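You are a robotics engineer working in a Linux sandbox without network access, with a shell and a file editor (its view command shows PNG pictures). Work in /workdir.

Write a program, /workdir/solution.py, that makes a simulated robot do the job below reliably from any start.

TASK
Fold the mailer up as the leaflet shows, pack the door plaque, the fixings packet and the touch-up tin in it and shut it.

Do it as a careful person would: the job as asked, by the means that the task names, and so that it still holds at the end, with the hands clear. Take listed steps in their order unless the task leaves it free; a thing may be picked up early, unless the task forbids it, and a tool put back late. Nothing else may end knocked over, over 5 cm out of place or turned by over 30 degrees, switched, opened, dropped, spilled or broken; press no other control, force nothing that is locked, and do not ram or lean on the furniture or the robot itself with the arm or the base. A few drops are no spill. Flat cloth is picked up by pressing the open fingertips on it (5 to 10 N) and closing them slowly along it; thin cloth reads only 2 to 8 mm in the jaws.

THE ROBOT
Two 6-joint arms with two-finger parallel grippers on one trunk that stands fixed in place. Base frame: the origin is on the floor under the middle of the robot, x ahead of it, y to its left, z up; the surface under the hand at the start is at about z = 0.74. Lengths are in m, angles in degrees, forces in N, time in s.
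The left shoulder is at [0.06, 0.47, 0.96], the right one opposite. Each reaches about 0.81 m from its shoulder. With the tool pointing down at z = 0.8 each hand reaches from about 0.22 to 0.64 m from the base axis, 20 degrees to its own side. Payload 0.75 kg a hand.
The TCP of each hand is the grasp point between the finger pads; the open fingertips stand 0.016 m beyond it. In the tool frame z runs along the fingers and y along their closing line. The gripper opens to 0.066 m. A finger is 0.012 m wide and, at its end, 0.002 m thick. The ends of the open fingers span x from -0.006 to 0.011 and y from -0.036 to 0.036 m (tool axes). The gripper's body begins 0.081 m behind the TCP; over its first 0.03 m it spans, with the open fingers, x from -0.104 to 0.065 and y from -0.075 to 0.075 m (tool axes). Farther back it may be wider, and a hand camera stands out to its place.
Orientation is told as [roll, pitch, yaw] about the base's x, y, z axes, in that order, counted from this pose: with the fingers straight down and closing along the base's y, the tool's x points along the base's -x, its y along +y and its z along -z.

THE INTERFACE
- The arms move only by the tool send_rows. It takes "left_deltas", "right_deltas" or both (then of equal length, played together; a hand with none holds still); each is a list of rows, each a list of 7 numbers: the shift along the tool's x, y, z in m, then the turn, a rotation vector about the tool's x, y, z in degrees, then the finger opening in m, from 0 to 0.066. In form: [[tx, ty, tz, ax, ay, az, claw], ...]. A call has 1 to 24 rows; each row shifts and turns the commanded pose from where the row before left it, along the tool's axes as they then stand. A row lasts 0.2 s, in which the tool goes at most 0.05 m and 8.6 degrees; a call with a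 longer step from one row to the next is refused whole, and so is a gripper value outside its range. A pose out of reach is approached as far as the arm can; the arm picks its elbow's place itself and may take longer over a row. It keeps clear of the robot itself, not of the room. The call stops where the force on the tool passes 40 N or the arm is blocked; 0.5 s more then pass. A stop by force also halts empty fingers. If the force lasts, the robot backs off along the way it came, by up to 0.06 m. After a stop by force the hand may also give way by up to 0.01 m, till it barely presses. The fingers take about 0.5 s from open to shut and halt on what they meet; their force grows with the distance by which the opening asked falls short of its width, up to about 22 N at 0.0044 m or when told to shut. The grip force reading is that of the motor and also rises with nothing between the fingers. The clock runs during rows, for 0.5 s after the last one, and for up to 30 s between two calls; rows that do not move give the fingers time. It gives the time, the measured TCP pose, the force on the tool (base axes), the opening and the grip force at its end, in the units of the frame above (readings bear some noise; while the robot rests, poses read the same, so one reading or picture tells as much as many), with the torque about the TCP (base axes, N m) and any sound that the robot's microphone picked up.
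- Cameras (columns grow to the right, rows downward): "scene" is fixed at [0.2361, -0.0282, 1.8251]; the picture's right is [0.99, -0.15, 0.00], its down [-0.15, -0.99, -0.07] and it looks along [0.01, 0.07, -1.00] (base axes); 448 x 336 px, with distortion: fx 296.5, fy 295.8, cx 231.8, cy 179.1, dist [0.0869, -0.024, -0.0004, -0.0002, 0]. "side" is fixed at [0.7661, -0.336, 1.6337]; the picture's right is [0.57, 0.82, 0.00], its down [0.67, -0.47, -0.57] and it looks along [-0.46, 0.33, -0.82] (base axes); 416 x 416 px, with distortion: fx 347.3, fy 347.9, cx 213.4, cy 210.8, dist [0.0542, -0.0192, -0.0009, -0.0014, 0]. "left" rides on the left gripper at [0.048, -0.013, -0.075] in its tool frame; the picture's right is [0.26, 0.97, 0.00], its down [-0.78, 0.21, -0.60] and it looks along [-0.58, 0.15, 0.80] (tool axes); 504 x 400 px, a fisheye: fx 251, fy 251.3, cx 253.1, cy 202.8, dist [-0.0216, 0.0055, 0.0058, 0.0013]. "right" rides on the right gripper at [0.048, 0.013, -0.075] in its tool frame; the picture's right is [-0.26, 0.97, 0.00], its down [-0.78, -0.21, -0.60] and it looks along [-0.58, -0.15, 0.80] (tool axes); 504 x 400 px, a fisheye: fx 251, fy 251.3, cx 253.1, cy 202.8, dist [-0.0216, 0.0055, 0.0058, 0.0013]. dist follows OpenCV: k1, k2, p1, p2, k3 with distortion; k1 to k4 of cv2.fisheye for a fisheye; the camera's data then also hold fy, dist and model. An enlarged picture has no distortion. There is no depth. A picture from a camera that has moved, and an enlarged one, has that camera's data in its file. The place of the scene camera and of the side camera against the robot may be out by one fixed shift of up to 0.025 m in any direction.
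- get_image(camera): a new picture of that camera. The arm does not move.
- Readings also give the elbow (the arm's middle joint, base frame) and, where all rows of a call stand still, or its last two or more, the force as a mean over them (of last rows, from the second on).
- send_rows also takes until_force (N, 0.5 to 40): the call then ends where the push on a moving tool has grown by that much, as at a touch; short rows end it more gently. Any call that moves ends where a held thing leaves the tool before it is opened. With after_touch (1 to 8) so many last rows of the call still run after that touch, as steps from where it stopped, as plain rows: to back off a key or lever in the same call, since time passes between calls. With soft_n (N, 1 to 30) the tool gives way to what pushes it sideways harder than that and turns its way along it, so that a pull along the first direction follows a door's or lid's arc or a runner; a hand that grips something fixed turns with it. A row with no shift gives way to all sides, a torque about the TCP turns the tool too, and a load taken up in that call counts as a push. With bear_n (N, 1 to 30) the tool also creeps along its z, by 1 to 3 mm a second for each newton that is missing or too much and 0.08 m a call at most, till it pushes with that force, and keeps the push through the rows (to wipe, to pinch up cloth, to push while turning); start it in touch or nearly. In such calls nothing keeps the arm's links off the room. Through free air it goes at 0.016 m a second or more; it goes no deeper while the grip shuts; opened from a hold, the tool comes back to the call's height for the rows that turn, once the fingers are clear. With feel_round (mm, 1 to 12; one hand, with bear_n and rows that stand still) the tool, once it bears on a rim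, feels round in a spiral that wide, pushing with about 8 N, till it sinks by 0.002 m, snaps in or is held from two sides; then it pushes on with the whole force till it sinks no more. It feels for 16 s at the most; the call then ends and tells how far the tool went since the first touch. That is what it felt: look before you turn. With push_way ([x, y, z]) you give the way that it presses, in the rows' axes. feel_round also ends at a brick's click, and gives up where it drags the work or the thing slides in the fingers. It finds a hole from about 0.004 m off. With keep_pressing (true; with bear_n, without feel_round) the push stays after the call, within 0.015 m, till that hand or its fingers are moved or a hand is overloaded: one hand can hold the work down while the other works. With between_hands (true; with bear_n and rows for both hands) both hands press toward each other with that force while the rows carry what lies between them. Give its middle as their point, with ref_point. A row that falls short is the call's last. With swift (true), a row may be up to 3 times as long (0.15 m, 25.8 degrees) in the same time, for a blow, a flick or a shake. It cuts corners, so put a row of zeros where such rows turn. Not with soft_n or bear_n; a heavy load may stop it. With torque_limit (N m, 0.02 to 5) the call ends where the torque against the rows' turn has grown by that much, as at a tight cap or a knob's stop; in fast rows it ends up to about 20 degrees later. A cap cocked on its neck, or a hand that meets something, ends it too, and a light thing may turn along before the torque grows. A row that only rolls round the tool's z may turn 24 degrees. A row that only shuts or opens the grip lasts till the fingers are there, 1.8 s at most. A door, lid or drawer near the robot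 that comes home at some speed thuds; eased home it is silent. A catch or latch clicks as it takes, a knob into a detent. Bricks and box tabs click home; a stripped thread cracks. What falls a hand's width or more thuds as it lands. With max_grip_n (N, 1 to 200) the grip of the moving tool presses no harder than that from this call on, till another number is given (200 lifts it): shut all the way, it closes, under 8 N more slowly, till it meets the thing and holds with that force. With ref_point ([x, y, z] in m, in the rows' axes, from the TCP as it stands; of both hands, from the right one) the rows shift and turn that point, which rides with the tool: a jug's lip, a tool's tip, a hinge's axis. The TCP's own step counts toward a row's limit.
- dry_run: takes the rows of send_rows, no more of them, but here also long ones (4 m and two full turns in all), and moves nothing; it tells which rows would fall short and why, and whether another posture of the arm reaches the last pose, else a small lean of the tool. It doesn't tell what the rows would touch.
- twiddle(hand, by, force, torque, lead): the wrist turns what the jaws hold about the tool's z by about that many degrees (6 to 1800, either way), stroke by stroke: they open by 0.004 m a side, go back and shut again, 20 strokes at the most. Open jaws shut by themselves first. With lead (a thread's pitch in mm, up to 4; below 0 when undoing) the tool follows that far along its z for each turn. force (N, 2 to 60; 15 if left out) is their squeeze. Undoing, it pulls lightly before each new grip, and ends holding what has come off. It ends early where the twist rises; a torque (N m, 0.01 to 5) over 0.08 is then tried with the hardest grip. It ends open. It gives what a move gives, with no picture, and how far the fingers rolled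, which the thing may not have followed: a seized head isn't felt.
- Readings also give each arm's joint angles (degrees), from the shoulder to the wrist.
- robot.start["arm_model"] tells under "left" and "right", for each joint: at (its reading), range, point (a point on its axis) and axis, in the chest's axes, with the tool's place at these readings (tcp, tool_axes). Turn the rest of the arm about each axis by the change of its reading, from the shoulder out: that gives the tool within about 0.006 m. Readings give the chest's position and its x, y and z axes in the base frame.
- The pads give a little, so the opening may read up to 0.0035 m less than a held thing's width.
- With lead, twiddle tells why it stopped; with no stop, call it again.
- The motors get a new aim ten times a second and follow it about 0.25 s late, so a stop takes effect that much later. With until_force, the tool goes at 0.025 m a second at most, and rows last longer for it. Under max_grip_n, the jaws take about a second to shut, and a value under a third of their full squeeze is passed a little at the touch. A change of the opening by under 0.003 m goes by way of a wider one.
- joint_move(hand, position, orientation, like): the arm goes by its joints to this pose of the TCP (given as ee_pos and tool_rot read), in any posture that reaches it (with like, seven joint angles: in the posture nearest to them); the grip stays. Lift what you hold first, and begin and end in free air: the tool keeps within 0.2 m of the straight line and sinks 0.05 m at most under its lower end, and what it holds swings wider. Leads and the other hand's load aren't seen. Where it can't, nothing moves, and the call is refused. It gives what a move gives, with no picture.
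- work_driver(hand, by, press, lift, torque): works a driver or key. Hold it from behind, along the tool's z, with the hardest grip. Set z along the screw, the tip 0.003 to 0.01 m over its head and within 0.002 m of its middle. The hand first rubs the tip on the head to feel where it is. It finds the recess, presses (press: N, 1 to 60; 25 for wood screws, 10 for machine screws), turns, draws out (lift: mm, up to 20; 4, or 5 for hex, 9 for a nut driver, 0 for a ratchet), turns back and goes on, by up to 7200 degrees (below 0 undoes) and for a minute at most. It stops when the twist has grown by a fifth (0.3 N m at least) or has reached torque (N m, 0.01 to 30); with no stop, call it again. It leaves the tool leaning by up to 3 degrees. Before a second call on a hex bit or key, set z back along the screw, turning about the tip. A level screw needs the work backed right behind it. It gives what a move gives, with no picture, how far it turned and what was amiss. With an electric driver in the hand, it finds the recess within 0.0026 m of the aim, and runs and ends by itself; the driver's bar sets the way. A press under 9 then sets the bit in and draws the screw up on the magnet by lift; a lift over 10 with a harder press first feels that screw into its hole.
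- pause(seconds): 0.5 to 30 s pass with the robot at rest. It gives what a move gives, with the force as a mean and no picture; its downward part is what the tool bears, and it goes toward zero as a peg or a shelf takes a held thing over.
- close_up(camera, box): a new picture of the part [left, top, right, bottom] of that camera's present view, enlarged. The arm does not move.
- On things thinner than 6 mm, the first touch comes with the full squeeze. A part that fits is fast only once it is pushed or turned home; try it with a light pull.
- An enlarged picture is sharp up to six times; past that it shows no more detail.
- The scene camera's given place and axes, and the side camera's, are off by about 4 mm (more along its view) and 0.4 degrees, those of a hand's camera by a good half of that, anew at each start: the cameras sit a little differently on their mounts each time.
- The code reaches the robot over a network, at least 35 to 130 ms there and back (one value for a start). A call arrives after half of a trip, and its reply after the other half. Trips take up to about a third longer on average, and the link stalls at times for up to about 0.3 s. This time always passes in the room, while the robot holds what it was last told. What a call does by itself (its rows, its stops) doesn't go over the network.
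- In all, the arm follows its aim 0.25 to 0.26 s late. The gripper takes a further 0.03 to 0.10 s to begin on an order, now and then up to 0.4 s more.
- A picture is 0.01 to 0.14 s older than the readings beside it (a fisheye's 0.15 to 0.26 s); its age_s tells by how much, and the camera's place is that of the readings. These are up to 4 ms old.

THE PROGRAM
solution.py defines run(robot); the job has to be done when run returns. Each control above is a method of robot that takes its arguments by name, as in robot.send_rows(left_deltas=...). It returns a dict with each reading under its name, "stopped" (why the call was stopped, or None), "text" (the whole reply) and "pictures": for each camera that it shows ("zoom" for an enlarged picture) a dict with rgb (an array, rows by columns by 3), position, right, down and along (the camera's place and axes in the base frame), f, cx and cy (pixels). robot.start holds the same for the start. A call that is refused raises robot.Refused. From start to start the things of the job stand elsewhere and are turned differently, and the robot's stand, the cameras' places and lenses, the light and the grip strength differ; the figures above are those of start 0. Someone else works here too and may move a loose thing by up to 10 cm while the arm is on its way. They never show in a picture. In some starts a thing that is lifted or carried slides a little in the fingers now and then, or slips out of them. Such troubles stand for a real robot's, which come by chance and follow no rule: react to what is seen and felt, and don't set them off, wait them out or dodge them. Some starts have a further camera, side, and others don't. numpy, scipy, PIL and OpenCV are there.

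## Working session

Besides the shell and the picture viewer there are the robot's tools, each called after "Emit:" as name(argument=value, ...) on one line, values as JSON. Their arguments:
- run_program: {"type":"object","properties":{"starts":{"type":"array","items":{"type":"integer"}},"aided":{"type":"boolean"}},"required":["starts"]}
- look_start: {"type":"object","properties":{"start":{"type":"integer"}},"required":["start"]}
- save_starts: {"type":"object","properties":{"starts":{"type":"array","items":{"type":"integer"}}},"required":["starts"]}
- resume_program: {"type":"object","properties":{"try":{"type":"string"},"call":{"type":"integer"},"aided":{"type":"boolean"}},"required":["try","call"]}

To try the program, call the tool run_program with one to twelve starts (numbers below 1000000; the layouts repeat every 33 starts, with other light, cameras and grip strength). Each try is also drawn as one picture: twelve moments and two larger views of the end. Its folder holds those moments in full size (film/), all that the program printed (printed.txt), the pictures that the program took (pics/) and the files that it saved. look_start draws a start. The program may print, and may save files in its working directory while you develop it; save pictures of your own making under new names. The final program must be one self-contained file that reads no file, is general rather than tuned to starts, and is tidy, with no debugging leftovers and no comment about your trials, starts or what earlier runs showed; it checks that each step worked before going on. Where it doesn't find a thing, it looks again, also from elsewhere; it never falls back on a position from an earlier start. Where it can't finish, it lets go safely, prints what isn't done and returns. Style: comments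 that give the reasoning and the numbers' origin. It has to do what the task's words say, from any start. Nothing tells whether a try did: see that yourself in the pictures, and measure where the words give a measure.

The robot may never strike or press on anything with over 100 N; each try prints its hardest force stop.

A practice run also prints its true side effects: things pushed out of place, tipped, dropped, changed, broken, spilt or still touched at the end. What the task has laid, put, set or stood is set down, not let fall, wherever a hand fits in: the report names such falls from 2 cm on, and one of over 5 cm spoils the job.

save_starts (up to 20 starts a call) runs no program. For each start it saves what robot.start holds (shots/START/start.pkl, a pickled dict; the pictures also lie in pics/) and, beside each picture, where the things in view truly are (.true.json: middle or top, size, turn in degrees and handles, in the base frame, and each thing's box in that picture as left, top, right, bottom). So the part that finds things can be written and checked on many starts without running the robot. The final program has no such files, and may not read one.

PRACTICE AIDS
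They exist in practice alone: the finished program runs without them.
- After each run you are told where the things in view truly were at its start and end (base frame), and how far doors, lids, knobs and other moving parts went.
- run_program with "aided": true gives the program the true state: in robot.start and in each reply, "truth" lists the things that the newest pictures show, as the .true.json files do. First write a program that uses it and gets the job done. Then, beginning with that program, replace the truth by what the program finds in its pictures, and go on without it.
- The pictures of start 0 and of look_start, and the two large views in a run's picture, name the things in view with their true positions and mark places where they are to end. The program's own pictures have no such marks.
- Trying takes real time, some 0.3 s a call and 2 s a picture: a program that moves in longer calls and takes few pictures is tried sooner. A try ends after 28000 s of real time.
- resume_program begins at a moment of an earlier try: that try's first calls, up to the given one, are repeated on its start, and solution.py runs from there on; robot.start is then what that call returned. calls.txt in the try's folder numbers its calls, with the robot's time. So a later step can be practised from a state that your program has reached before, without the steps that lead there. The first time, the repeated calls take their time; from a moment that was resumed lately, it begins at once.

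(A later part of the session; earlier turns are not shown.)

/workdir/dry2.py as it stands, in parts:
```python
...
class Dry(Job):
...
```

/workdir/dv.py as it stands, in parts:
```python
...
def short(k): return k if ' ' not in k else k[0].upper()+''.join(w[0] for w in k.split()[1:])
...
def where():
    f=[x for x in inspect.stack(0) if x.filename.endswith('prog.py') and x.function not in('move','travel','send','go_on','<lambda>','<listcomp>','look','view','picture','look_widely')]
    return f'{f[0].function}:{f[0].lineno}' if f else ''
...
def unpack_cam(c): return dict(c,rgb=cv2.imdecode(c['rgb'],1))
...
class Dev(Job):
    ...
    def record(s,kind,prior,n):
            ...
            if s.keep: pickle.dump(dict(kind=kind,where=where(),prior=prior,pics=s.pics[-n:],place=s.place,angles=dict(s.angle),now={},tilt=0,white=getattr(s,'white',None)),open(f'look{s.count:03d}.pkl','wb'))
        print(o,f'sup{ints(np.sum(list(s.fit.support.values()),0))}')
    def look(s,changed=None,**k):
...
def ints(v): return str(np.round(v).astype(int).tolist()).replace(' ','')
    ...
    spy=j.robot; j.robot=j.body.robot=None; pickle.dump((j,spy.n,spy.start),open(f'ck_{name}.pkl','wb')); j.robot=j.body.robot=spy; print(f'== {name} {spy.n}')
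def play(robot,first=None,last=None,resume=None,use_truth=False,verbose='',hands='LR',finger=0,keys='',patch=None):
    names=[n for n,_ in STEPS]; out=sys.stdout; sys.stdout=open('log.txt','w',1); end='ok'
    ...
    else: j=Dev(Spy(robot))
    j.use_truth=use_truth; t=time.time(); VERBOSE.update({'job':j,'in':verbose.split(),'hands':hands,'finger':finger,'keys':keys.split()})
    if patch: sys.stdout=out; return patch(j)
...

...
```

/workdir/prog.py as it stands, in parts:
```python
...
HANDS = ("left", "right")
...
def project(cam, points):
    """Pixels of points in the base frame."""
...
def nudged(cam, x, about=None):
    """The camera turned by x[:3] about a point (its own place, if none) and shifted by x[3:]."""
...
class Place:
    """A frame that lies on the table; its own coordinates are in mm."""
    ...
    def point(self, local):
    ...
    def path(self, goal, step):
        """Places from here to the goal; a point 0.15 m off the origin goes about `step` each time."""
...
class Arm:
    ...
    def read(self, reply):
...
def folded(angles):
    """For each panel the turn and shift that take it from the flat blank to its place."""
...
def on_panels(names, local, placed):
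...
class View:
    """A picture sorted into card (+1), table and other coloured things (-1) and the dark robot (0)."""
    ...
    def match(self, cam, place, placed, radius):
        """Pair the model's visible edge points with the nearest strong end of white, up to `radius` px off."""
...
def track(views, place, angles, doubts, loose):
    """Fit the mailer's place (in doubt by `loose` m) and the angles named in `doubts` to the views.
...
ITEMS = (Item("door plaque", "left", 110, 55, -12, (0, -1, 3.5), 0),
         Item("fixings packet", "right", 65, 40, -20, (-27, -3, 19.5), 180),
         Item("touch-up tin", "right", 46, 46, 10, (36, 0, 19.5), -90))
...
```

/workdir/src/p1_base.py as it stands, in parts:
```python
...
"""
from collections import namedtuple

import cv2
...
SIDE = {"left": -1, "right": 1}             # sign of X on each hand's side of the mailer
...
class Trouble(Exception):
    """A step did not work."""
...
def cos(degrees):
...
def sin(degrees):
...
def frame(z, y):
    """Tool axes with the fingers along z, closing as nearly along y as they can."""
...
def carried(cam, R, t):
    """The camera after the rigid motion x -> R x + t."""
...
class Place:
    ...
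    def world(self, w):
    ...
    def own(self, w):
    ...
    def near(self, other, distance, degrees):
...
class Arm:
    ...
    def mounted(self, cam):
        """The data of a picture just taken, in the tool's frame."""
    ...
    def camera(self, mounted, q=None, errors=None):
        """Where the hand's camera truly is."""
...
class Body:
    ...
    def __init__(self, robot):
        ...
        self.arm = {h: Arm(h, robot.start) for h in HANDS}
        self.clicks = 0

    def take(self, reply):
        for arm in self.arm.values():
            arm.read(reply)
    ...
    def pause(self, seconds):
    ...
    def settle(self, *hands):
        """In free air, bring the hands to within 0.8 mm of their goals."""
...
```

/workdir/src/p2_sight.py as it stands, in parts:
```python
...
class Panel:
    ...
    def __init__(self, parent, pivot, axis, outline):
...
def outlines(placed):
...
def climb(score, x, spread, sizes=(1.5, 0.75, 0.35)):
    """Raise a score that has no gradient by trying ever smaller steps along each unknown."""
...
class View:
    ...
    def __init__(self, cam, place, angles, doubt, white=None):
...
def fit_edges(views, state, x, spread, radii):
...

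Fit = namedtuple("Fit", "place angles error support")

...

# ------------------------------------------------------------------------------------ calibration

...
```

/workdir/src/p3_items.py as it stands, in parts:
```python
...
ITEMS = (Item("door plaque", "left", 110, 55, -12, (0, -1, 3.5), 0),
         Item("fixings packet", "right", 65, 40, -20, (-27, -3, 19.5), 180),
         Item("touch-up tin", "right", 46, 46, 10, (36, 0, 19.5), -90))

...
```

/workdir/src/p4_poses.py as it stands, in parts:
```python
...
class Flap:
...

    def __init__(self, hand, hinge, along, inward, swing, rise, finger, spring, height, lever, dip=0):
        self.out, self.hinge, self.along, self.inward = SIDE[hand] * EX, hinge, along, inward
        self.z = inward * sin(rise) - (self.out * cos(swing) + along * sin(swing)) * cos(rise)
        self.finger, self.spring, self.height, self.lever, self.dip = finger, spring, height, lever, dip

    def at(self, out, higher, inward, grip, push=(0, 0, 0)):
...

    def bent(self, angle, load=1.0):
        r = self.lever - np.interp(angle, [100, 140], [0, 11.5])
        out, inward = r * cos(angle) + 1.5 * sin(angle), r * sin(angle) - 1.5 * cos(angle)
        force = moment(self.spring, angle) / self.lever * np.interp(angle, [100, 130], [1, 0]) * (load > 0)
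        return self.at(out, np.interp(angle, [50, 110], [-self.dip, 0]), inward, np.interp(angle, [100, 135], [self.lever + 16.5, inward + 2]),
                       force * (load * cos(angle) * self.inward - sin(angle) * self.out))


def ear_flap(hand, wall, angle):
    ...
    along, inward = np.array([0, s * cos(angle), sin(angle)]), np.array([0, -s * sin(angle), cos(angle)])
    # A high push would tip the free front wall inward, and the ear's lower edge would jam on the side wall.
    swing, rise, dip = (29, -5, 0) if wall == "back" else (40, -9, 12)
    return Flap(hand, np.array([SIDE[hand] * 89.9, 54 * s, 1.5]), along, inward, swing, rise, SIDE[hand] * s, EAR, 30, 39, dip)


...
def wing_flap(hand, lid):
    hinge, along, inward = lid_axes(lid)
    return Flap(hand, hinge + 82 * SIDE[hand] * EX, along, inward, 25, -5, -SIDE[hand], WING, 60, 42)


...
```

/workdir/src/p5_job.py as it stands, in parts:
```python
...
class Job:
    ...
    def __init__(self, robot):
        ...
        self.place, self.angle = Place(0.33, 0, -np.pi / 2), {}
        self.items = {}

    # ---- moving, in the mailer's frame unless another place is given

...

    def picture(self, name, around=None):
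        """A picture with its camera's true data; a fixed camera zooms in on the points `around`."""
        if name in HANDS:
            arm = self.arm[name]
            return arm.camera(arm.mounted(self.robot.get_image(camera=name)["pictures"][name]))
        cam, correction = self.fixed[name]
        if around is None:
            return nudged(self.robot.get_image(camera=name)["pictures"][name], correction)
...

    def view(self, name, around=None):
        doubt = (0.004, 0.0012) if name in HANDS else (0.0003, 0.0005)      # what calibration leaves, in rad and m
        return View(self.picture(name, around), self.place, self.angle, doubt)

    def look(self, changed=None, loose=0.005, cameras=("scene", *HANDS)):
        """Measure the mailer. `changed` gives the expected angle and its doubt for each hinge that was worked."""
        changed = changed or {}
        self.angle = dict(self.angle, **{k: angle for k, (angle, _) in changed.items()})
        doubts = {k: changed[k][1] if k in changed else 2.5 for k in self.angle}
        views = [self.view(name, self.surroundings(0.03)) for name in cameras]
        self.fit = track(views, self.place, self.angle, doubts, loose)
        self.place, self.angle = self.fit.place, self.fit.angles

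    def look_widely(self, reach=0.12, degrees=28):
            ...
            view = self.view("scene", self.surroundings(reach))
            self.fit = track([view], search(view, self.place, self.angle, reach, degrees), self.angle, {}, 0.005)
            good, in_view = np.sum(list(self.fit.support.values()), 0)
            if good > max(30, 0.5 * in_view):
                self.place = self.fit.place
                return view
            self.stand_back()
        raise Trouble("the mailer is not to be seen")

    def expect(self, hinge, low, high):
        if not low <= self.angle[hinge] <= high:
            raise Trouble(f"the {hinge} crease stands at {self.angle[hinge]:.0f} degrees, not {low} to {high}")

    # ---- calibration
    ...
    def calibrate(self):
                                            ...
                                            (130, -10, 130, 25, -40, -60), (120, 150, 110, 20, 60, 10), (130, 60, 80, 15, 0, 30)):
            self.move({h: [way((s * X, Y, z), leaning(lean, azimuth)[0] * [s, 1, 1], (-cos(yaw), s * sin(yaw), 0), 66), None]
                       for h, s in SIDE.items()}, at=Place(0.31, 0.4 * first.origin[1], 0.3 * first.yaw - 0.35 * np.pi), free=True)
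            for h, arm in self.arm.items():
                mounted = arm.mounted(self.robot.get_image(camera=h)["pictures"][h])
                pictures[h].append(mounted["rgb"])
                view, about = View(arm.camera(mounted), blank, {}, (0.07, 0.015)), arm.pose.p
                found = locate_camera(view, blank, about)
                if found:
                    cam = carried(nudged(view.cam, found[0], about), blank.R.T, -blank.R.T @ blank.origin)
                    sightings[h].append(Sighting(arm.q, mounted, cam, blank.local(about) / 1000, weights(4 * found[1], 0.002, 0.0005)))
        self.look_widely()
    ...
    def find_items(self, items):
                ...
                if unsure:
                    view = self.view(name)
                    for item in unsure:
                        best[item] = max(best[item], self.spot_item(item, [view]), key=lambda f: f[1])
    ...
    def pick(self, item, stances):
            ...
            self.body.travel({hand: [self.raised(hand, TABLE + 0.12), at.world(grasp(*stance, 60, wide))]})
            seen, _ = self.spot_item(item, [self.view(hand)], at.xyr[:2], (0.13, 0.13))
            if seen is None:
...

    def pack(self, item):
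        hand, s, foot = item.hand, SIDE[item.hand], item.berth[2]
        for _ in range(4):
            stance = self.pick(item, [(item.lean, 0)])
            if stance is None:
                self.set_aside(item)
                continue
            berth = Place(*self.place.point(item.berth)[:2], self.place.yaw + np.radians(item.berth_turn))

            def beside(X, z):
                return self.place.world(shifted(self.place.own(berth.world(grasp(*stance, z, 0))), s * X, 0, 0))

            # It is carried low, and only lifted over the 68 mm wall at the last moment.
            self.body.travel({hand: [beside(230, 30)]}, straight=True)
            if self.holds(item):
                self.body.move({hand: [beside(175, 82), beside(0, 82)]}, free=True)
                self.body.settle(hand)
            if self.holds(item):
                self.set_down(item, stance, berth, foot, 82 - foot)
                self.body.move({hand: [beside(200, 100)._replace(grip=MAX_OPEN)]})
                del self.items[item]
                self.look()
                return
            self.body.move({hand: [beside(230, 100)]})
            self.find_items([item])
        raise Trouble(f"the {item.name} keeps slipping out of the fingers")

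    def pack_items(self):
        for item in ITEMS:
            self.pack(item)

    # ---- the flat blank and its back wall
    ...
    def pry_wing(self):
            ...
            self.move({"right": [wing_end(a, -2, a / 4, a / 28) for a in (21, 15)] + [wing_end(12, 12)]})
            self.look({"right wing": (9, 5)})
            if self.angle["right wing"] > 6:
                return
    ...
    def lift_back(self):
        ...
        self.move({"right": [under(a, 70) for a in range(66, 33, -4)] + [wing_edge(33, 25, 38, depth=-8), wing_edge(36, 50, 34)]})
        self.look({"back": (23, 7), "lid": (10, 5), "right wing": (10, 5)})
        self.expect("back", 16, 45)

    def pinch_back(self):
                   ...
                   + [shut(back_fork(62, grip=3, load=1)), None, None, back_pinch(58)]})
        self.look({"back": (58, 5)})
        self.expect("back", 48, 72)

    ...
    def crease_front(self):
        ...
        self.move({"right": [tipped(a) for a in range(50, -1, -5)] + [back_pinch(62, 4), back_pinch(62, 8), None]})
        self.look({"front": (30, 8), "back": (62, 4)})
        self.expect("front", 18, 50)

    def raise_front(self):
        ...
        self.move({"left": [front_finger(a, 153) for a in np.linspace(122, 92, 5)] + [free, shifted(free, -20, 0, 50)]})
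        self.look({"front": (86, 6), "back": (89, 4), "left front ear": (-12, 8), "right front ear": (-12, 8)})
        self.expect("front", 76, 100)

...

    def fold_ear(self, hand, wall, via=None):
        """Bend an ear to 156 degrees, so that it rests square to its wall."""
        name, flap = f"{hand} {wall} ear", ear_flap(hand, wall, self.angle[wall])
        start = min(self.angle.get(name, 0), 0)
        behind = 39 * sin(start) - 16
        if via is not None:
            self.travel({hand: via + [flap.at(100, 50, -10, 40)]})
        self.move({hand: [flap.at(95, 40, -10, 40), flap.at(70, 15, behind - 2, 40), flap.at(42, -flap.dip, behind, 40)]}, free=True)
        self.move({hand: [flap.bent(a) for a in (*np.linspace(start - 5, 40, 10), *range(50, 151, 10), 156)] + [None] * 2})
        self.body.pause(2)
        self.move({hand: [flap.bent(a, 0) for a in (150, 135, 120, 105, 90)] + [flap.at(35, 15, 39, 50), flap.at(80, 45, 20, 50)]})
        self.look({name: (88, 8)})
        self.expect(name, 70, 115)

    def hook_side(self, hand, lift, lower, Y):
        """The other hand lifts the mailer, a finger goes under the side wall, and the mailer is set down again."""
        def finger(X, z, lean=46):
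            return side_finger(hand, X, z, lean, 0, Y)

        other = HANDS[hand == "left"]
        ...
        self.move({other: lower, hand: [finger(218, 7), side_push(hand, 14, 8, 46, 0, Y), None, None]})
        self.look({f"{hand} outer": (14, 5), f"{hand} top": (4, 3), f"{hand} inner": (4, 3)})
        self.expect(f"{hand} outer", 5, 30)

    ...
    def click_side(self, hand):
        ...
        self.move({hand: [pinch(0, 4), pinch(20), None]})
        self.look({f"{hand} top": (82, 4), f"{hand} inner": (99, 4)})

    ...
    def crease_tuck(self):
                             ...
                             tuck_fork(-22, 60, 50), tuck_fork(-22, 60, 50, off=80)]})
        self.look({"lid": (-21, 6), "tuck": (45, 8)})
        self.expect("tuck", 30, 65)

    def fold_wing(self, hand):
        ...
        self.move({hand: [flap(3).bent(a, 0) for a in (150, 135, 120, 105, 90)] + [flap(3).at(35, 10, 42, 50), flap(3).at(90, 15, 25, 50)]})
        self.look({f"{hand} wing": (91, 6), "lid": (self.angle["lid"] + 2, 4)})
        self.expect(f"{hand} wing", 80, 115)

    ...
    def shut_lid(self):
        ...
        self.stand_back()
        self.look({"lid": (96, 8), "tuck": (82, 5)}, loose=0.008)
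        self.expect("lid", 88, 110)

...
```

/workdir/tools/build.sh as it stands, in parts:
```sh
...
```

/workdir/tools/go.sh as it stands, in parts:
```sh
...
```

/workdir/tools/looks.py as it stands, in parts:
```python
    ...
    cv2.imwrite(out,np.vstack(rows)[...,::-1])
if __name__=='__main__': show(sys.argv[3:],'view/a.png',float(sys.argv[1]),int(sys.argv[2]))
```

```bash
cd /workdir; cat /tmp/e1.py; cat dry2.py
```

```text
import sys; sys.path.insert(0,'/workdir')
from dry2 import *
j=Dry(); j.stand_back(); j.place=Place(.33,.05,-1.4); j.drag_blank(); j.low=[]
for n in 'pry_wing lift_back pinch_back carry_forward crease_front raise_front left_side hand_over right_side crease_tuck right_wing'.split(): getattr(j,n)()
L=np.vstack(j.low)
for x in np.arange(.2,.64,.04):
    m=abs(L[:,0]-x)<.03
    if m.any(): print(round(x,2),round(L[m,1].min(),3),round(L[m,1].max(),3))
j.card=True
for n in 'left_wing bring_lid_forward shut_lid'.split(): getattr(j,n)()
print(j.rows,j.calls,j.looks)
"""dry run of the program's steps: clearances along every move"""
import sys,pickle,inspect,os; sys.path.insert(0,'/workdir'); os.environ['OPENBLAS_NUM_THREADS']='1'
import chk, prog
from prog import *
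from scipy.spatial import cKDTree
np.set_printoptions(precision=0,suppress=True,linewidth=200)
OLD={'front':'front','back':'back','lid':'lid','tuck':'tuck'}
for h,n in(('left','L'),('right','R')):
    for a,b in(('outer','outer'),('top','top'),('inner','inner'),('back ear','earB'),('front ear','earF'),('wing','wing')): OLD[f'{h} {a}']=b+n
class OB:
    def __init__(s,p): s.o,s.R=p.origin,p.R
class Dry(Job):
    thr=4; card=False
    def __init__(s,start=chk.START):
        Job.__init__(s,type('R',(),dict(start=start))()); B=s.body; s.low=[]; s.rows=0; s.calls=0; s.looks=0; s.snaps=[]
        B.pause=lambda t:None; B.settle=lambda *h:None; B.send=s.send
    def send(s,plan,free=False):
        worst={}; n=len(next(iter(plan.values()))); s.rows+=n; s.calls+=1+(n-1)//24; s.body.clicks+=1; ang={OLD[k]:v for k,v in s.angle.items()}
        for i in range(n):
            P={}; M={}
            for h in plan:
                a=s.arm[h]; a.sense=np.clip(a.sense+(plan[h][i][0]-a.goal_q)/np.radians(.3),-1,1); a.goal_q,a.grip,a.push=plan[h][i]; a.q=a.goal_q; a.opening=a.grip
            for h,a in s.arm.items():
                g=a.goal; W=chk.handpts(h,g.p,g.R,g.grip); P[h]=W*1000
                if h in plan:
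                    m,_=chk.margins(OB(s.place),h,g[:3],[ang] if s.card else [],skip=('floor',)); d=np.degrees(a.goal_q); m.pop('ftable')
                    m.update(shoulder=(66-d[1])*2,elbow=d[2]-35,wrist=min(abs(d[4])-8,120-d[4])*2,roll=172-abs(d[5]),leaf=(0.6-(W[:,0]-.3*(W[:,2]-TABLE))[W[:,1]>-.25].max(initial=0))*1000)
                    J=a.nominal(a.goal_q)[2]; Fr=np.linalg.solve(J@J.T+1e-4*np.eye(6),J@(-a.sense*[.5,3.4,3.7,.3,.3,.05]))[3:]-a.push; m['force']=42-np.linalg.norm(Fr)
                    M.update({h[0].upper()+k:v for k,v in m.items()}); s.low.append(W[W[:,2]<TABLE+.022][::5])
            M['hands']=cKDTree(P['left']).query(P['right'])[0].min()-8
            for k,v in M.items():
                if v<worst.get(k,(s.thr,))[0]: worst[k]=(v,i)
        O=s.place.point(np.vstack(outlines(folded(s.angle)))); s.low.append(O[O[:,2]<TABLE+.02])
        f=[x for x in inspect.stack() if x.filename.endswith('prog.py') and x.function not in('move','travel','<lambda>')]
        if worst: print(f'{f[0].function}:{f[0].lineno} n={n}' if f else '',' '.join(f'{k}={v:.0f}@{i}' for k,(v,i) in sorted(worst.items(),key=lambda kv:kv[1])[:7]))
    def look(s,changed=None,**k): s.looks+=1; s.angle=dict(s.angle,**{k:a for k,(a,_) in (changed or {}).items()})
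    def look_widely(s,*a): s.looks+=1
    def snap(s):
        s.snaps.append(({h:s.place.local(chk.handpts(h,*a.goal[:3])) for h,a in s.arm.items()},{OLD[k]:v for k,v in s.angle.items()}))
```

```bash
cd /workdir; cat > /tmp/s1.py <<'E'
import sys; sys.path.insert(0,'/workdir')
from dv import *
import prog
def edge_score(views, cams, place, angles):
    placed, total = folded(angles), 0.0
    for view, cam in zip(views, cams):
        names, local, uv, normal, in_view = view.match(cam, place, placed, 3)
        miss = np.sum((project(cam, place.point(on_panels(names, local, placed))) - uv) * normal, 1)
        total += np.sum(np.exp(-miss**2 / 4)) - 0.3 * len(in_view)
    return total
def load(f):
    d=pickle.load(open(f,'rb')); place,ang,ch,k=d['prior']; ch=ch or {}
    ang=dict(ang,**{k:a for k,(a,_) in ch.items()}); doubts={k:ch[k][1] if k in ch else 2.5 for k in ang}
    views=[View(unpack_cam(c),place,ang,(0.004,0.0012) if n in HANDS else (0.0003,0.0005)) for n,c in d['pics']]
    return d,views,place,ang,doubts,ch,k.get('loose',.005)
if __name__=='__main__':
  for f in sorted(glob.glob('/workdir/runs/10[13]_*/look*.pkl')):
    d=pickle.load(open(f,'rb'))
    if d['kind']!='look' or not any(k in d['where'] for k in sys.argv[1:]): continue
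    d,views,place,ang,doubts,ch,loose=load(f); t=time.time()
    fit=track(views,place,ang,doubts,loose); t1=time.time()-t
    for k in ch:
        if k.split()[-1] in('top','inner'): continue
        A=np.arange(-93,40,3)+ch[k][0]; t=time.time()
        S=np.array([edge_score(views,[v.cam for v in views],fit.place,dict(fit.angles,**{k:a})) for a in A]); i=S.argmax(); far=np.abs(A-A[i])>12
        print(f[14:-4],short(k),'true',round(d['angles'].get(k,0)),'fit',round(fit.angles[k]),'scan',round(A[i]),'margin',round(S[i]-S[far].max()),'2nd',round(A[far][S[far].argmax()]),f'{t1:.1f} {time.time()-t:.1f}')
E
OPENBLAS_NUM_THREADS=1 python3 /tmp/s1.py fold_ear fold_wing crease_tuck
```

```text
101_start27/look017 Lfe true 8 fit 88 scan 7 margin 21 2nd 121 0.3 0.6
101_start3/look022 Lfe true 87 fit 87 scan 88 margin 13 2nd 103 0.3 0.6
101_start3/look023 Lbe true 90 fit 90 scan 88 margin 10 2nd 103 0.3 0.6
103_start14/look019 Lfe true 61 fit 77 scan 61 margin 12 2nd 82 0.3 0.6
103_start22/look029 Lfe true 80 fit 80 scan 79 margin 4 2nd -2 0.3 0.6
103_start22/look030 Lbe true 91 fit 91 scan 91 margin 2 2nd 76 0.3 0.6
103_start22/look037 Rbe true 1 fit 87 scan 88 margin 9 2nd 73 0.4 0.6
103_start22/look038 Rfe true 88 fit 89 scan 88 margin 7 2nd 124 0.3 0.6
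103_start22/look044 lid true -18 fit -18 scan -18 margin 79 2nd 9 0.5 0.6
103_start22/look044 tuck true 42 fit 48 scan 42 margin 22 2nd 81 0.5 0.6
103_start22/look045 Rw true 94 fit 94 scan 94 margin 4 2nd 112 0.4 0.6
103_start22/look045 lid true -18 fit -17 scan -16 margin 62 2nd -1 0.4 0.6
103_start27/look017 Lfe true 77 fit 78 scan 79 margin 7 2nd 109 0.3 0.6
103_start27/look018 Lbe true 92 fit 91 scan 91 margin 8 2nd 118 0.3 0.5
103_start3/look021 Lfe true 33 fit 87 scan 34 margin 17 2nd 4 0.3 0.5
103_start8/look018 Lfe true 87 fit 87 scan 88 margin 13 2nd 103 0.3 0.5
103_start8/look019 Lbe true 89 fit 89 scan 88 margin 7 2nd 121 0.3 0.5
103_start8/look026 Rbe true 0 fit 90 scan 91 margin 8 2nd 112 0.3 0.5
103_start8/look027 Rfe true 89 fit 90 scan 91 margin 5 2nd 76 0.4 0.6
103_start8/look033 lid true -19 fit -19 scan -18 margin 65 2nd -33 0.5 0.6
103_start8/look033 tuck true 44 fit 54 scan 42 margin 12 2nd 72 0.5 0.6
103_start8/look034 Rw true 93 fit 95 scan 94 margin 12 2nd 112 0.4 0.6
103_start8/look034 lid true -21 fit -19 scan -20 margin 58 2nd -32 0.4 0.6
```

```bash
cd /workdir; python3 - <<'E'
s=open('src/p2_sight.py').read()
old=s[s.index('Fit = namedtuple("Fit"'):s.index('# ------------------------------------------------------------------------------------ calibration')]
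new='''def edge_score(views, cams, place, angles):
    """How many of the model's edge points lie on an edge in the pictures, less the 3 in 10 that chance gives."""
    placed, total = folded(angles), 0.0
    for view, cam in zip(views, cams):
        names, local, uv, normal, in_view = view.match(cam, place, placed, 3)
        miss = np.sum((project(cam, place.point(on_panels(names, local, placed))) - uv) * normal, 1)
        total += np.sum(np.exp(-miss**2 / 4)) - 0.3 * len(in_view)
    return total


# The share of the edge points in view of the first camera that fit tells whether the mailer was found.
Fit = namedtuple("Fit", "place angles share")


def track(views, place, angles, worked, loose):
    """Fit the mailer's place (in doubt by `loose` m) and its angles; `worked` gives the doubt of those just bent."""
    hinges, angles = list(angles), dict(angles)
    n = 3 + len(hinges)
    spread = np.concatenate([[loose, loose, loose / 0.15], [worked.get(k, 2.5) for k in hinges]] + [v.doubt for v in views])

    def mailer(x):
        return Place(*(place.xyr + x[:3])), {k: angles[k] + d for k, d in zip(hinges, x[3:])}

    def state(x):
        return ([nudged(v.cam, x[n + 6 * i:n + 6 * i + 6]) for i, v in enumerate(views)], *mailer(x))

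    def overlap(x):
        at, bent = mailer(x)
        polygons = [at.point(p) for p in outlines(folded(bent))]
        return sum(v.overlap(v.cam, polygons) for v in views) - 12 * np.sum((x / spread[:n]) ** 2)

    x = np.r_[climb(overlap, np.zeros(n), spread[:n])[0], np.zeros(6 * len(views))]
    x = fit_edges(views, state, x, spread, (8, 6, 4, 3))[0]
    # A fold that failed is far from its expected angle, where no fit would find it: try all its angles.
    for k, doubt in worked.items():
        cams, at, bent = state(x)
        offsets = np.arange(max(-93, -45 - angles[k]), 40, 3)
        scores = [edge_score(views, cams, at, dict(bent, **{k: angles[k] + d})) + 4 * np.exp(-(d / doubt / 2) ** 2) for d in offsets]
        angles[k] += offsets[np.argmax(scores)]
        x[3 + hinges.index(k)] = 0
    x, _, seen = fit_edges(views, state, x, spread, (3, 2))
    return Fit(*mailer(x), len(seen[0][0]) / max(len(seen[0][1]), 60))


'''
s=s.replace(old,new)
open('src/p2_sight.py','w').write(s)
E
tools/build.sh
cat > /tmp/s2.py <<'E'
import sys; sys.path.insert(0,'/workdir')
from dv import *
def load(f):
    d=pickle.load(open(f,'rb')); place,ang,ch,k=d['prior']; ch=ch or {}
    ang=dict(ang,**{k:a for k,(a,_) in ch.items()})
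    views=[View(unpack_cam(c),place,ang,(0.004,0.0012) if n in HANDS else (0.0003,0.0005)) for n,c in d['pics']]
    return d,views,place,ang,{k:v[1] for k,v in ch.items()},k.get('loose',.005)
if __name__=='__main__':
  R={}
  for f in sorted(sum([glob.glob('/workdir/runs/'+g+'/look*.pkl') for g in sys.argv[1:]],[])):
    d=pickle.load(open(f,'rb'))
    if d['kind']!='look': continue
    d,views,place,ang,ch,loose=load(f); fit=track(views,place,ang,ch,loose); p=d['place']
    w=d['where'].split(':')[0]+' '+' '.join(map(short,ch))
    R.setdefault(w,[]).append(f"{np.linalg.norm(p.local(fit.place.origin)):.0f}/{fit.share*100:.0f}:"+','.join(f"{fit.angles[k]-d['now'][k]:+.0f}" if k in d['now'] else '?' for k in ch))
  for w,v in R.items(): print(w,'|',' '.join(v))
E
OPENBLAS_NUM_THREADS=1 python3 /tmp/s2.py '101_*' '103_*'
```

```text
pry_wing  | 1/90: 1/98: 0/89: 1/97: 1/93: 0/96: 0/85:
pry_wing Rw | 1/92:+0 1/96:+0 0/89:+0 1/99:-0 1/96:+0 0/92:+0 1/95:+0 0/85:+0
lift_back back lid Rw | 1/97:-0,+1,+0 0/98:-0,+1,-0 0/98:-0,+1,+0 1/93:-0,+1,-0 0/98:-0,+1,+0 0/98:-0,+1,+0 0/98:-0,+1,+0
pinch_back back | 0/87:-0 0/96:-0 0/95:-0 1/83:+1 0/89:+0 1/92:-0 0/93:-0
carry_forward back | 0/93:+1 0/98:+1 0/95:+1 1/95:+1 0/97:+1 0/96:+1 0/97:+1
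crease_front front back | 0/93:-1,-0 0/97:-1,+1 1/99:-0,+0 1/97:-1,+0 0/95:-1,+0 0/95:-1,+1 1/94:-1,+1
raise_front front back Lfe Rfe | 0/88:+0,+0,+1,-0 1/96:+0,+0,+2,-0 1/89:+0,-1,+2,-0 1/90:-0,-0,+3,+7 1/86:-0,-0,+1,+0 0/95:-0,+1,+3,-1 1/84:-0,-0,+11,+11
fold_ear Lfe | 1/68:+1 1/95:+0 1/95:+0 1/78:+0 1/72:+1 1/87:+1 1/75:-0
fold_ear Lbe | 0/96:-0 1/75:+0 1/73:-1 0/88:+0
hook_side Lo Lt Li | 0/95:+3,-1,-2 1/73:+0,+2,-1 1/71:+1,-2,+1 0/90:+2,-3,+0
roll_side Lo Lt Li | 1/93:+0,-1,+16 0/64:+1,+3,+6 0/77:+3,-30,-12 2/77:+0,+3,+7
click_side  | 0/95: 0/62: 2/66: 1/78: 2/79: 1/70:
click_side Lt Li | 0/88:+4,-1 0/61:+6,-1 2/78:+3,-1
hand_over back front | 0/83:+0,-1 1/58:+0,+0 2/58:+39,+1
slide  | 1/86: 1/74: 1/57: 1/53: 1/87: 0/76: 1/66:
fold_ear Rbe | 1/72:? 1/86:?
fold_ear Rfe | 1/67:+1 1/88:+3
hook_side Ro Rt Ri | 1/66:+1,-1,+0 0/85:+0,-2,+2
roll_side Ro Rt Ri | 2/41:-0,-3,+1 2/59:-0,-18,+5
click_side Rt Ri | 1/47:+8,-3 1/71:+3,-2
crease_tuck lid tuck | 1/63:+1,-1 1/56:+0,-3
fold_wing Rw lid | 1/57:-1,-0 1/70:+2,+0
right_wing  | 1/56: 2/67:
pack  | 1/43: 1/37: 2/56:
```

```bash
cd /workdir; python3 - <<'E'
def sub(path,pairs):
    s=open(path).read()
    for a,b in pairs:
        assert s.count(a)==1,(path,a,s.count(a))
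        s=s.replace(a,b)
    open(path,'w').write(s)
sub('src/p1_base.py',[('from collections import namedtuple\n','import time\nfrom collections import namedtuple\n'),
('''        self.clicks = 0

    def take(self, reply):
''','''        self.clicks, self.just_moved = 0, False

    def take(self, reply):
        self.just_moved = True
''')])
sub('src/p2_sight.py',[('''def track(views, place, angles, worked, loose):
    """Fit the mailer's place (in doubt by `loose` m) and its angles; `worked` gives the doubt of those just bent."""
''','''def track(views, place, angles, doubts, loose, sought=None):
    """Fit the mailer's place (in doubt by `loose` m) and its angles (by 2.5 degrees, unless `doubts` says more)."""
'''),('[worked.get(k, 2.5) for k in hinges]','[doubts.get(k, 2.5) for k in hinges]'),
('''    # A fold that failed is far from its expected angle, where no fit would find it: try all its angles.
    for k, doubt in worked.items():
        cams, at, bent = state(x)
        offsets = np.arange(max(-93, -45 - angles[k]), 40, 3)
        scores = [edge_score(views, cams, at, dict(bent, **{k: angles[k] + d})) + 4 * np.exp(-(d / doubt / 2) ** 2) for d in offsets]
        angles[k] += offsets[np.argmax(scores)]
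        x[3 + hinges.index(k)] = 0
''','''    if sought:      # a fold that failed is far from its expected angle, where no fit would find it: try them all
        cams, at, bent = state(x)
        offsets = np.arange(max(-93, -6 - angles[sought]), 40, 3)
        scores = [edge_score(views, cams, at, dict(bent, **{sought: angles[sought] + d})) for d in offsets]
        angles[sought] += offsets[np.argmax(scores + 4 * np.exp(-(offsets / doubts[sought] / 2) ** 2))]
        x[3 + hinges.index(sought)] = 0
''')])
sub('src/p4_poses.py',[('''    def __init__(self, hand, hinge, along, inward, swing, rise, finger, spring, height, lever, dip=0):''',
'''    def __init__(self, hand, hinge, along, inward, swing, rise, finger, spring, height, levers, free_wall=False):'''),
('''        self.finger, self.spring, self.height, self.lever, self.dip = finger, spring, height, lever, dip
''','''        self.finger, self.spring, self.height, self.levers, self.free_wall = finger, spring, height, levers, free_wall
'''),
('''    def bent(self, angle, load=1.0):
        r = self.lever - np.interp(angle, [100, 140], [0, 11.5])
        out, inward = r * cos(angle) + 1.5 * sin(angle), r * sin(angle) - 1.5 * cos(angle)
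        force = moment(self.spring, angle) / self.lever * np.interp(angle, [100, 130], [1, 0]) * (load > 0)
        return self.at(out, np.interp(angle, [50, 110], [-self.dip, 0]), inward, np.interp(angle, [100, 135], [self.lever + 16.5, inward + 2]),
                       force * (load * cos(angle) * self.inward - sin(angle) * self.out))
''','''    def climb(self, angle):
        """A free wall would tip inward, and the flap's lower edge would catch on the floor. The finger climbs
        during the stroke, so that its friction carries the flap."""
        return self.free_wall * np.interp(angle, [-10, 130], [-14, 4])

    def bent(self, angle, load=1.0):
        """`load` is the share of the flap's spring that the finger must give toward the inside; 0 on the way back."""
        r = np.interp(angle, [100, 140], self.levers)
        out, inward = r * cos(angle) + 1.5 * sin(angle), r * sin(angle) - 1.5 * cos(angle)
        force = moment(self.spring, angle) / r * np.interp(angle, [100, 130, 150], [1, 0.6, 0.6]) * (load > 0)
        return self.at(out, self.climb(angle if load else 130), inward - self.free_wall * np.interp(angle, [90, 130], [0, 3]),
                       np.interp(angle, [100, 135], [self.levers[0] + 16.5, inward + 2]),
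                       force * (load * max(cos(angle), 0) * self.inward - sin(angle) * self.out))
'''),
('''    # A high push would tip the free front wall inward, and the ear's lower edge would jam on the side wall.
    swing, rise, dip = (29, -5, 0) if wall == "back" else (40, -9, 12)
    return Flap(hand, np.array([SIDE[hand] * 89.9, 54 * s, 1.5]), along, inward, swing, rise, SIDE[hand] * s, EAR, 30, 39, dip)
''','''    swing, rise = (29, -5) if wall == "back" else (40, -9)
    free = (hand, wall) == ("left", "front")        # the other hand or the finished left side holds the others' walls
    return Flap(hand, np.array([SIDE[hand] * 89.9, 54 * s, 1.5]), along, inward, swing, rise, SIDE[hand] * s, EAR, 30,
                (35, 32) if free else (39, 27.5), free)
'''),('WING, 60, 42)','WING, 60, (42, 30.5))')])
sub('src/p5_job.py',[
('''        self.items = {}

''','''        self.items, self.white, self.carrying = {}, {}, None

'''),
('''            arm = self.arm[name]
            return arm.camera(arm.mounted(self.robot.get_image(camera=name)["pictures"][name]))
        cam, correction = self.fixed[name]
''','''            return self.arm[name].camera(self.hand_picture(name))
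        self.body.just_moved = False
        cam, correction = self.fixed[name]
'''),
('''    def picture(self, name, around=None):''','''    def hand_picture(self, hand):
        """A picture with the camera's data in the tool's frame. It is up to 0.26 s old, so the hand must have rested."""
        if self.body.just_moved:
            time.sleep(0.3)
            self.body.just_moved = False
        return self.arm[hand].mounted(self.robot.get_image(camera=hand)["pictures"][hand])

    def picture(self, name, around=None):'''),
('''    def view(self, name, around=None):
        doubt = (0.004, 0.0012) if name in HANDS else (0.0003, 0.0005)      # what calibration leaves, in rad and m
        return View(self.picture(name, around), self.place, self.angle, doubt)

    def look(self, changed=None, loose=0.005, cameras=("scene", *HANDS)):
        """Measure the mailer. `changed` gives the expected angle and its doubt for each hinge that was worked."""
        changed = changed or {}
        self.angle = dict(self.angle, **{k: angle for k, (angle, _) in changed.items()})
        doubts = {k: changed[k][1] if k in changed else 2.5 for k in self.angle}
        views = [self.view(name, self.surroundings(0.03)) for name in cameras]
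        self.fit = track(views, self.place, self.angle, doubts, loose)
        self.place, self.angle = self.fit.place, self.fit.angles
''','''    def view(self, name, around=None, white=None):
        doubt = (0.004, 0.0012) if name in HANDS else (0.0003, 0.0005)      # what calibration leaves, in rad and m
        return View(self.picture(name, around), self.place, self.angle, doubt, white)

    def look(self, changed=None, loose=0.005, sought=None):
        """Measure the mailer. `changed` gives the expected angle and its doubt for each hinge that has moved."""
        changed = changed or {}
        self.angle = dict(self.angle, **{k: angle for k, (angle, _) in changed.items()})
        views = [self.view(name, self.surroundings(0.03)) for name in ("scene", *HANDS)]
        self.place, self.angle, self.share = track(views, self.place, self.angle, {k: v[1] for k, v in changed.items()}, loose, sought)

    def bent_to(self, changed):
        """Look, and give the angle of the first of these hinges, wherever it may stand."""
        hinge = next(iter(changed))
        self.look(changed, sought=hinge)
        return self.angle[hinge]
'''),
('''            self.fit = track([view], search(view, self.place, self.angle, reach, degrees), self.angle, {}, 0.005)
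            good, in_view = np.sum(list(self.fit.support.values()), 0)
            if good > max(30, 0.5 * in_view):
                self.place = self.fit.place
                return view
''','''            place, _, self.share = track([view], search(view, self.place, self.angle, reach, degrees), self.angle, {}, 0.005)
            if self.share > (0.3 if self.angle else 0.5):       # edges inside the folded mailer are faint
                self.place = place
                return
'''),
('''    def expect(self, hinge, low, high):
        if not low <= self.angle[hinge] <= high:
            raise Trouble(f"the {hinge} crease stands at {self.angle[hinge]:.0f} degrees, not {low} to {high}")
''','''    def expect(self, changed, low, high):
        angle = self.bent_to(changed)
        if not low <= angle <= high:
            raise Trouble(f"the {next(iter(changed))} crease stands at {angle:.0f} degrees, not {low} to {high}")
'''),
('at=Place(0.31, 0.4 * first.origin[1], 0.3 * first.yaw - 0.35 * np.pi), free=True)','at=Place(0.30, 0.2 * first.origin[1], -np.pi / 2), free=True)'),
('''                mounted = arm.mounted(self.robot.get_image(camera=h)["pictures"][h])
''','''                mounted = self.hand_picture(h)
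'''),
('''                if found:
                    cam = carried(''','''                if found:
                    self.white.setdefault(h, view.white)        # for pictures that show no card
                    cam = carried('''),
('''(-cos(yaw), s * sin(yaw), 0), 66), None]''','''(-cos(yaw), s * sin(yaw), 0), 66)]'''),
('view = self.view(name)\n','view = self.view(name, white=self.white.get(name))\n'),
('self.spot_item(item, [self.view(hand)], at','self.spot_item(item, [self.view(hand, white=self.white[hand])], at'),
('''            self.look({"right wing": (9, 5)})
            if self.angle["right wing"] > 6:''','''            if self.bent_to({"right wing": (9, 5)}) > 6:'''),
('''        self.look({"back": (23, 7), "lid": (10, 5), "right wing": (10, 5)})
        self.expect("back", 16, 45)''','''        self.expect({"back": (23, 7), "lid": (10, 5), "right wing": (10, 5)}, 16, 45)'''),
('''        self.look({"back": (58, 5)})
        self.expect("back", 48, 72)''','''        self.expect({"back": (58, 5)}, 48, 72)'''),
('''        self.look({"front": (30, 8), "back": (62, 4)})
        self.expect("front", 18, 50)''','''        self.expect({"front": (30, 8), "back": (62, 4)}, 18, 50)'''),
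('''        self.look({"front": (86, 6), "back": (89, 4), "left front ear": (-12, 8), "right front ear": (-12, 8)})
        self.expect("front", 76, 100)''','''        self.expect({"front": (86, 6), "back": (89, 4), "left front ear": (-12, 8), "right front ear": (-12, 8)}, 76, 100)'''),
('''        self.look({f"{hand} outer": (14, 5), f"{hand} top": (4, 3), f"{hand} inner": (4, 3)})
        self.expect(f"{hand} outer", 5, 30)''','''        self.expect({f"{hand} outer": (11, 5), f"{hand} top": (6, 3), f"{hand} inner": (6, 3)}, 5, 30)'''),
('''        self.look({"lid": (-21, 6), "tuck": (45, 8)})
        self.expect("tuck", 30, 65)''','''        self.expect({"tuck": (44, 6), "lid": (-20, 6)}, 30, 65)'''),
('''        self.look({f"{hand} wing": (91, 6), "lid": (self.angle["lid"] + 2, 4)})
        self.expect(f"{hand} wing", 80, 115)''','''        self.expect({f"{hand} wing": (93, 6), "lid": (self.angle["lid"] + 1, 4)}, 80, 115)'''),
('''        self.look({"lid": (96, 8), "tuck": (82, 5)}, loose=0.008)
        self.expect("lid", 88, 110)''','''        self.expect({"lid": (96, 8), "tuck": (82, 5)}, 88, 110)'''),
('''{f"{hand} top": (82, 4), f"{hand} inner": (99, 4)}''','''{f"{hand} top": (79, 3), f"{hand} inner": (101, 3)}'''),
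])
s=open('src/p5_job.py').read()
a=s.index('    def fold_ear(self'); b=s.index('    def hook_side(self')
s=s[:a]+'''    def fold_ear(self, hand, wall, via=None):
        """Bend an ear to 156 degrees, so that it rests square to its wall."""
        name, most = f"{hand} {wall} ear", 156
        for _ in range(4):
            flap, start = ear_flap(hand, wall, self.angle[wall]), min(self.angle.get(name, 0), 0)
            behind = 39 * sin(start) - 16
            if via is not None:
                self.travel({hand: via + [flap.at(100, 50, -10, 40)]})
            self.move({hand: [flap.at(95, 40, -10, 40), flap.at(70, 15, behind - 2, 40), flap.at(40, flap.climb(start), behind, 40)]}, free=True)
            self.body.settle(hand)
            self.move({hand: [flap.bent(a) for a in (*np.linspace(start - 5, 40, 10), *range(50, 151, 10), most)] + [None] * 2})
            self.body.pause(2)
            self.move({hand: [flap.bent(a, 0) for a in (150, 135, 120, 105, 90)] + [flap.at(35, 15, 39, 50), flap.at(80, 45, 20, 50)]})
            if self.bent_to({name: (88, 8)}) > 82:
                return
            via, most = None, most + 3 * (self.angle[name] > 72)
        raise Trouble(f"the {name} does not stay folded in")

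'''+s[b:]
a=s.index('    def pack(self, item):'); b=s.index('    def pack_items(self')
s=s[:a]+'''    def pack(self, item):
        hand, s, foot = item.hand, SIDE[item.hand], item.berth[2]

        def berth():
            return Place(*self.place.point(item.berth)[:2], self.place.yaw + np.radians(item.berth_turn))

        def beside(X, Y, z, grip=0):
            return shifted(self.place.own(berth().world(grasp(*stance, z, grip))), s * X, Y, 0)

        for _ in range(5):
            stance = self.pick(item, [(item.lean, 0)])
            if stance is None:
                self.set_aside(item)
                continue
            # It is carried low, and only lifted over the 68 mm wall at the last moment, well in front of the wing.
            self.travel({hand: [beside(230, -25, 30)]}, straight=True)
            self.follow_mailer()
            if self.holds(item):
                self.move({hand: [beside(185, -25, 82), beside(30, -25, 82), beside(0, 0, 76)]}, free=True)
                self.body.settle(hand)
            if self.holds(item):
                self.set_down(item, stance, berth(), foot, 76 - foot)
                self.move({hand: [beside(20, -25, 90, item.width + 7), beside(200, -25, 100, 66)]})
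                del self.items[item]
                self.look()
                return
            self.move({hand: [beside(230, -25, 100, 66)]})
            self.find_items([item])
        raise Trouble(f"the {item.name} keeps slipping out of the fingers")

'''+s[b:]
s=s.replace('''    def expect(self, changed, low, high):''','''    def follow_mailer(self):
        """While no hand holds the folded mailer, make sure that it is still where it was."""
        before = self.place
        self.look_widely()
        if self.place.near(before, 0.006, 3):
            self.place = before         # all three cameras measured that, which is finer
        else:
            self.look()

    def expect(self, changed, low, high):''')
open('src/p5_job.py','w').write(s)
sub('dv.py',[("f'sup{ints(np.sum(list(s.fit.support.values()),0))}'","f'sh{s.share:.2f}'"),
("'look','view','picture','look_widely')","'look','view','picture','look_widely','bent_to','expect')"),
("    j.use_truth=use_truth;","    j.white=getattr(j,'white',None) or whites(resume); j.carrying=getattr(j,'carrying',None); j.body.just_moved=True\n    j.use_truth=use_truth;"),
("def play(robot","""def whites(resume):
    if not resume: return {}
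    d=[pickle.load(open(f,'rb')) for f in sorted(glob.glob('/workdir/runs/%s*/look*.pkl'%resume))]; d=[x for x in d if x['kind']=='look'][0]
    return {n:View(unpack_cam(c),d['place'],d['angles'],(0,0)).white for n,c in d['pics'] if n in HANDS}
def play(robot""")])
sub('dry2.py',[("    def look_widely(s,*a): s.looks+=1","    def look_widely(s,*a): s.looks+=1\n    def holds(s,i): return True\n    def view(s,*a,**k): pass\n    def spot_item(s,i,*a): return s.items[i],1")])
E
tools/build.sh
cat > /tmp/e2.py <<'E'
import sys; sys.path.insert(0,'/workdir')
from dry2 import *
for y0 in (-.115,.14):
  j=Dry(); j.stand_back(); print('cal',y0)
  for X, Y, z, lean, azimuth, yaw in ((150, 40, 170, 0, 0, 0), (150, 110, 120, 15, 0, -35), (190, 60, 90, 35, 0, -85),(130, -10, 130, 25, -40, -60), (120, 150, 110, 20, 60, 10), (130, 60, 80, 15, 0, 30)):
    j.move({h: [way((s * X, Y, z), leaning(lean, azimuth)[0] * [s, 1, 1], (-cos(yaw), s * sin(yaw), 0), 66)] for h, s in SIDE.items()}, at=Place(0.30, 0.2*y0, -np.pi / 2))
j=Dry(); j.thr=-99; j.stand_back(); j.place=Place(.33,.05,-1.4); j.drag_blank()
for n in 'pry_wing lift_back pinch_back carry_forward crease_front raise_front left_side hand_over right_side crease_tuck right_wing'.split():
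    j.thr=4 if n in('left_side',) else -99; getattr(j,n)()
j.card=True; j.thr=10; j.white={'left':0,'right':0}; j.body.error=lambda h:np.zeros(3)
j.items=dict(zip(ITEMS,[Place(.298,.356,.4),Place(.5,-.358,2.6),Place(.384,-.418,0)])); j.angle['lid']=-17
j.pack_items()
E
python3 /tmp/e2.py
```

```text
cal -0.115
 Lforce=-15@12 Rforce=-1@12
 Lforce=0@0
cal 0.14
 Rforce=-17@12 Lforce=-0@12
 Rforce=-1@0
pack:1372 n=12 Lforce=6@11
set_down:1315 n=8 Llid=0@6 LwingR=6@6
set_down:1316 n=8 Llid=0@0 Lfront=1@0 Lback=3@0 LwingR=6@0
pack:1376 n=10 Lforce=9@0
pack:1372 n=12 Rforce=7@11 RwingR=9@8
set_down:1315 n=7 Rlid=4@5
set_down:1316 n=7 Rlid=4@0 Rfront=10@0
pack:1376 n=10 RwingR=4@4 Rforce=9@0
pack:1369 n=17 Rstand=6@16
pack:1372 n=12 Rforce=9@11
set_down:1316 n=7 RinnerR=0@0 RtopR=1@0 RouterR=6@0 RearFR=8@0
```

```bash
cd /workdir; sed -i 's/(-27, -3, 19.5)/(-31, -3, 19.5)/; s/(36, 0, 19.5)/(32, 0, 19.5)/' src/p3_items.py; tools/go.sh "use_truth=False"
```

```text
(no output)
```

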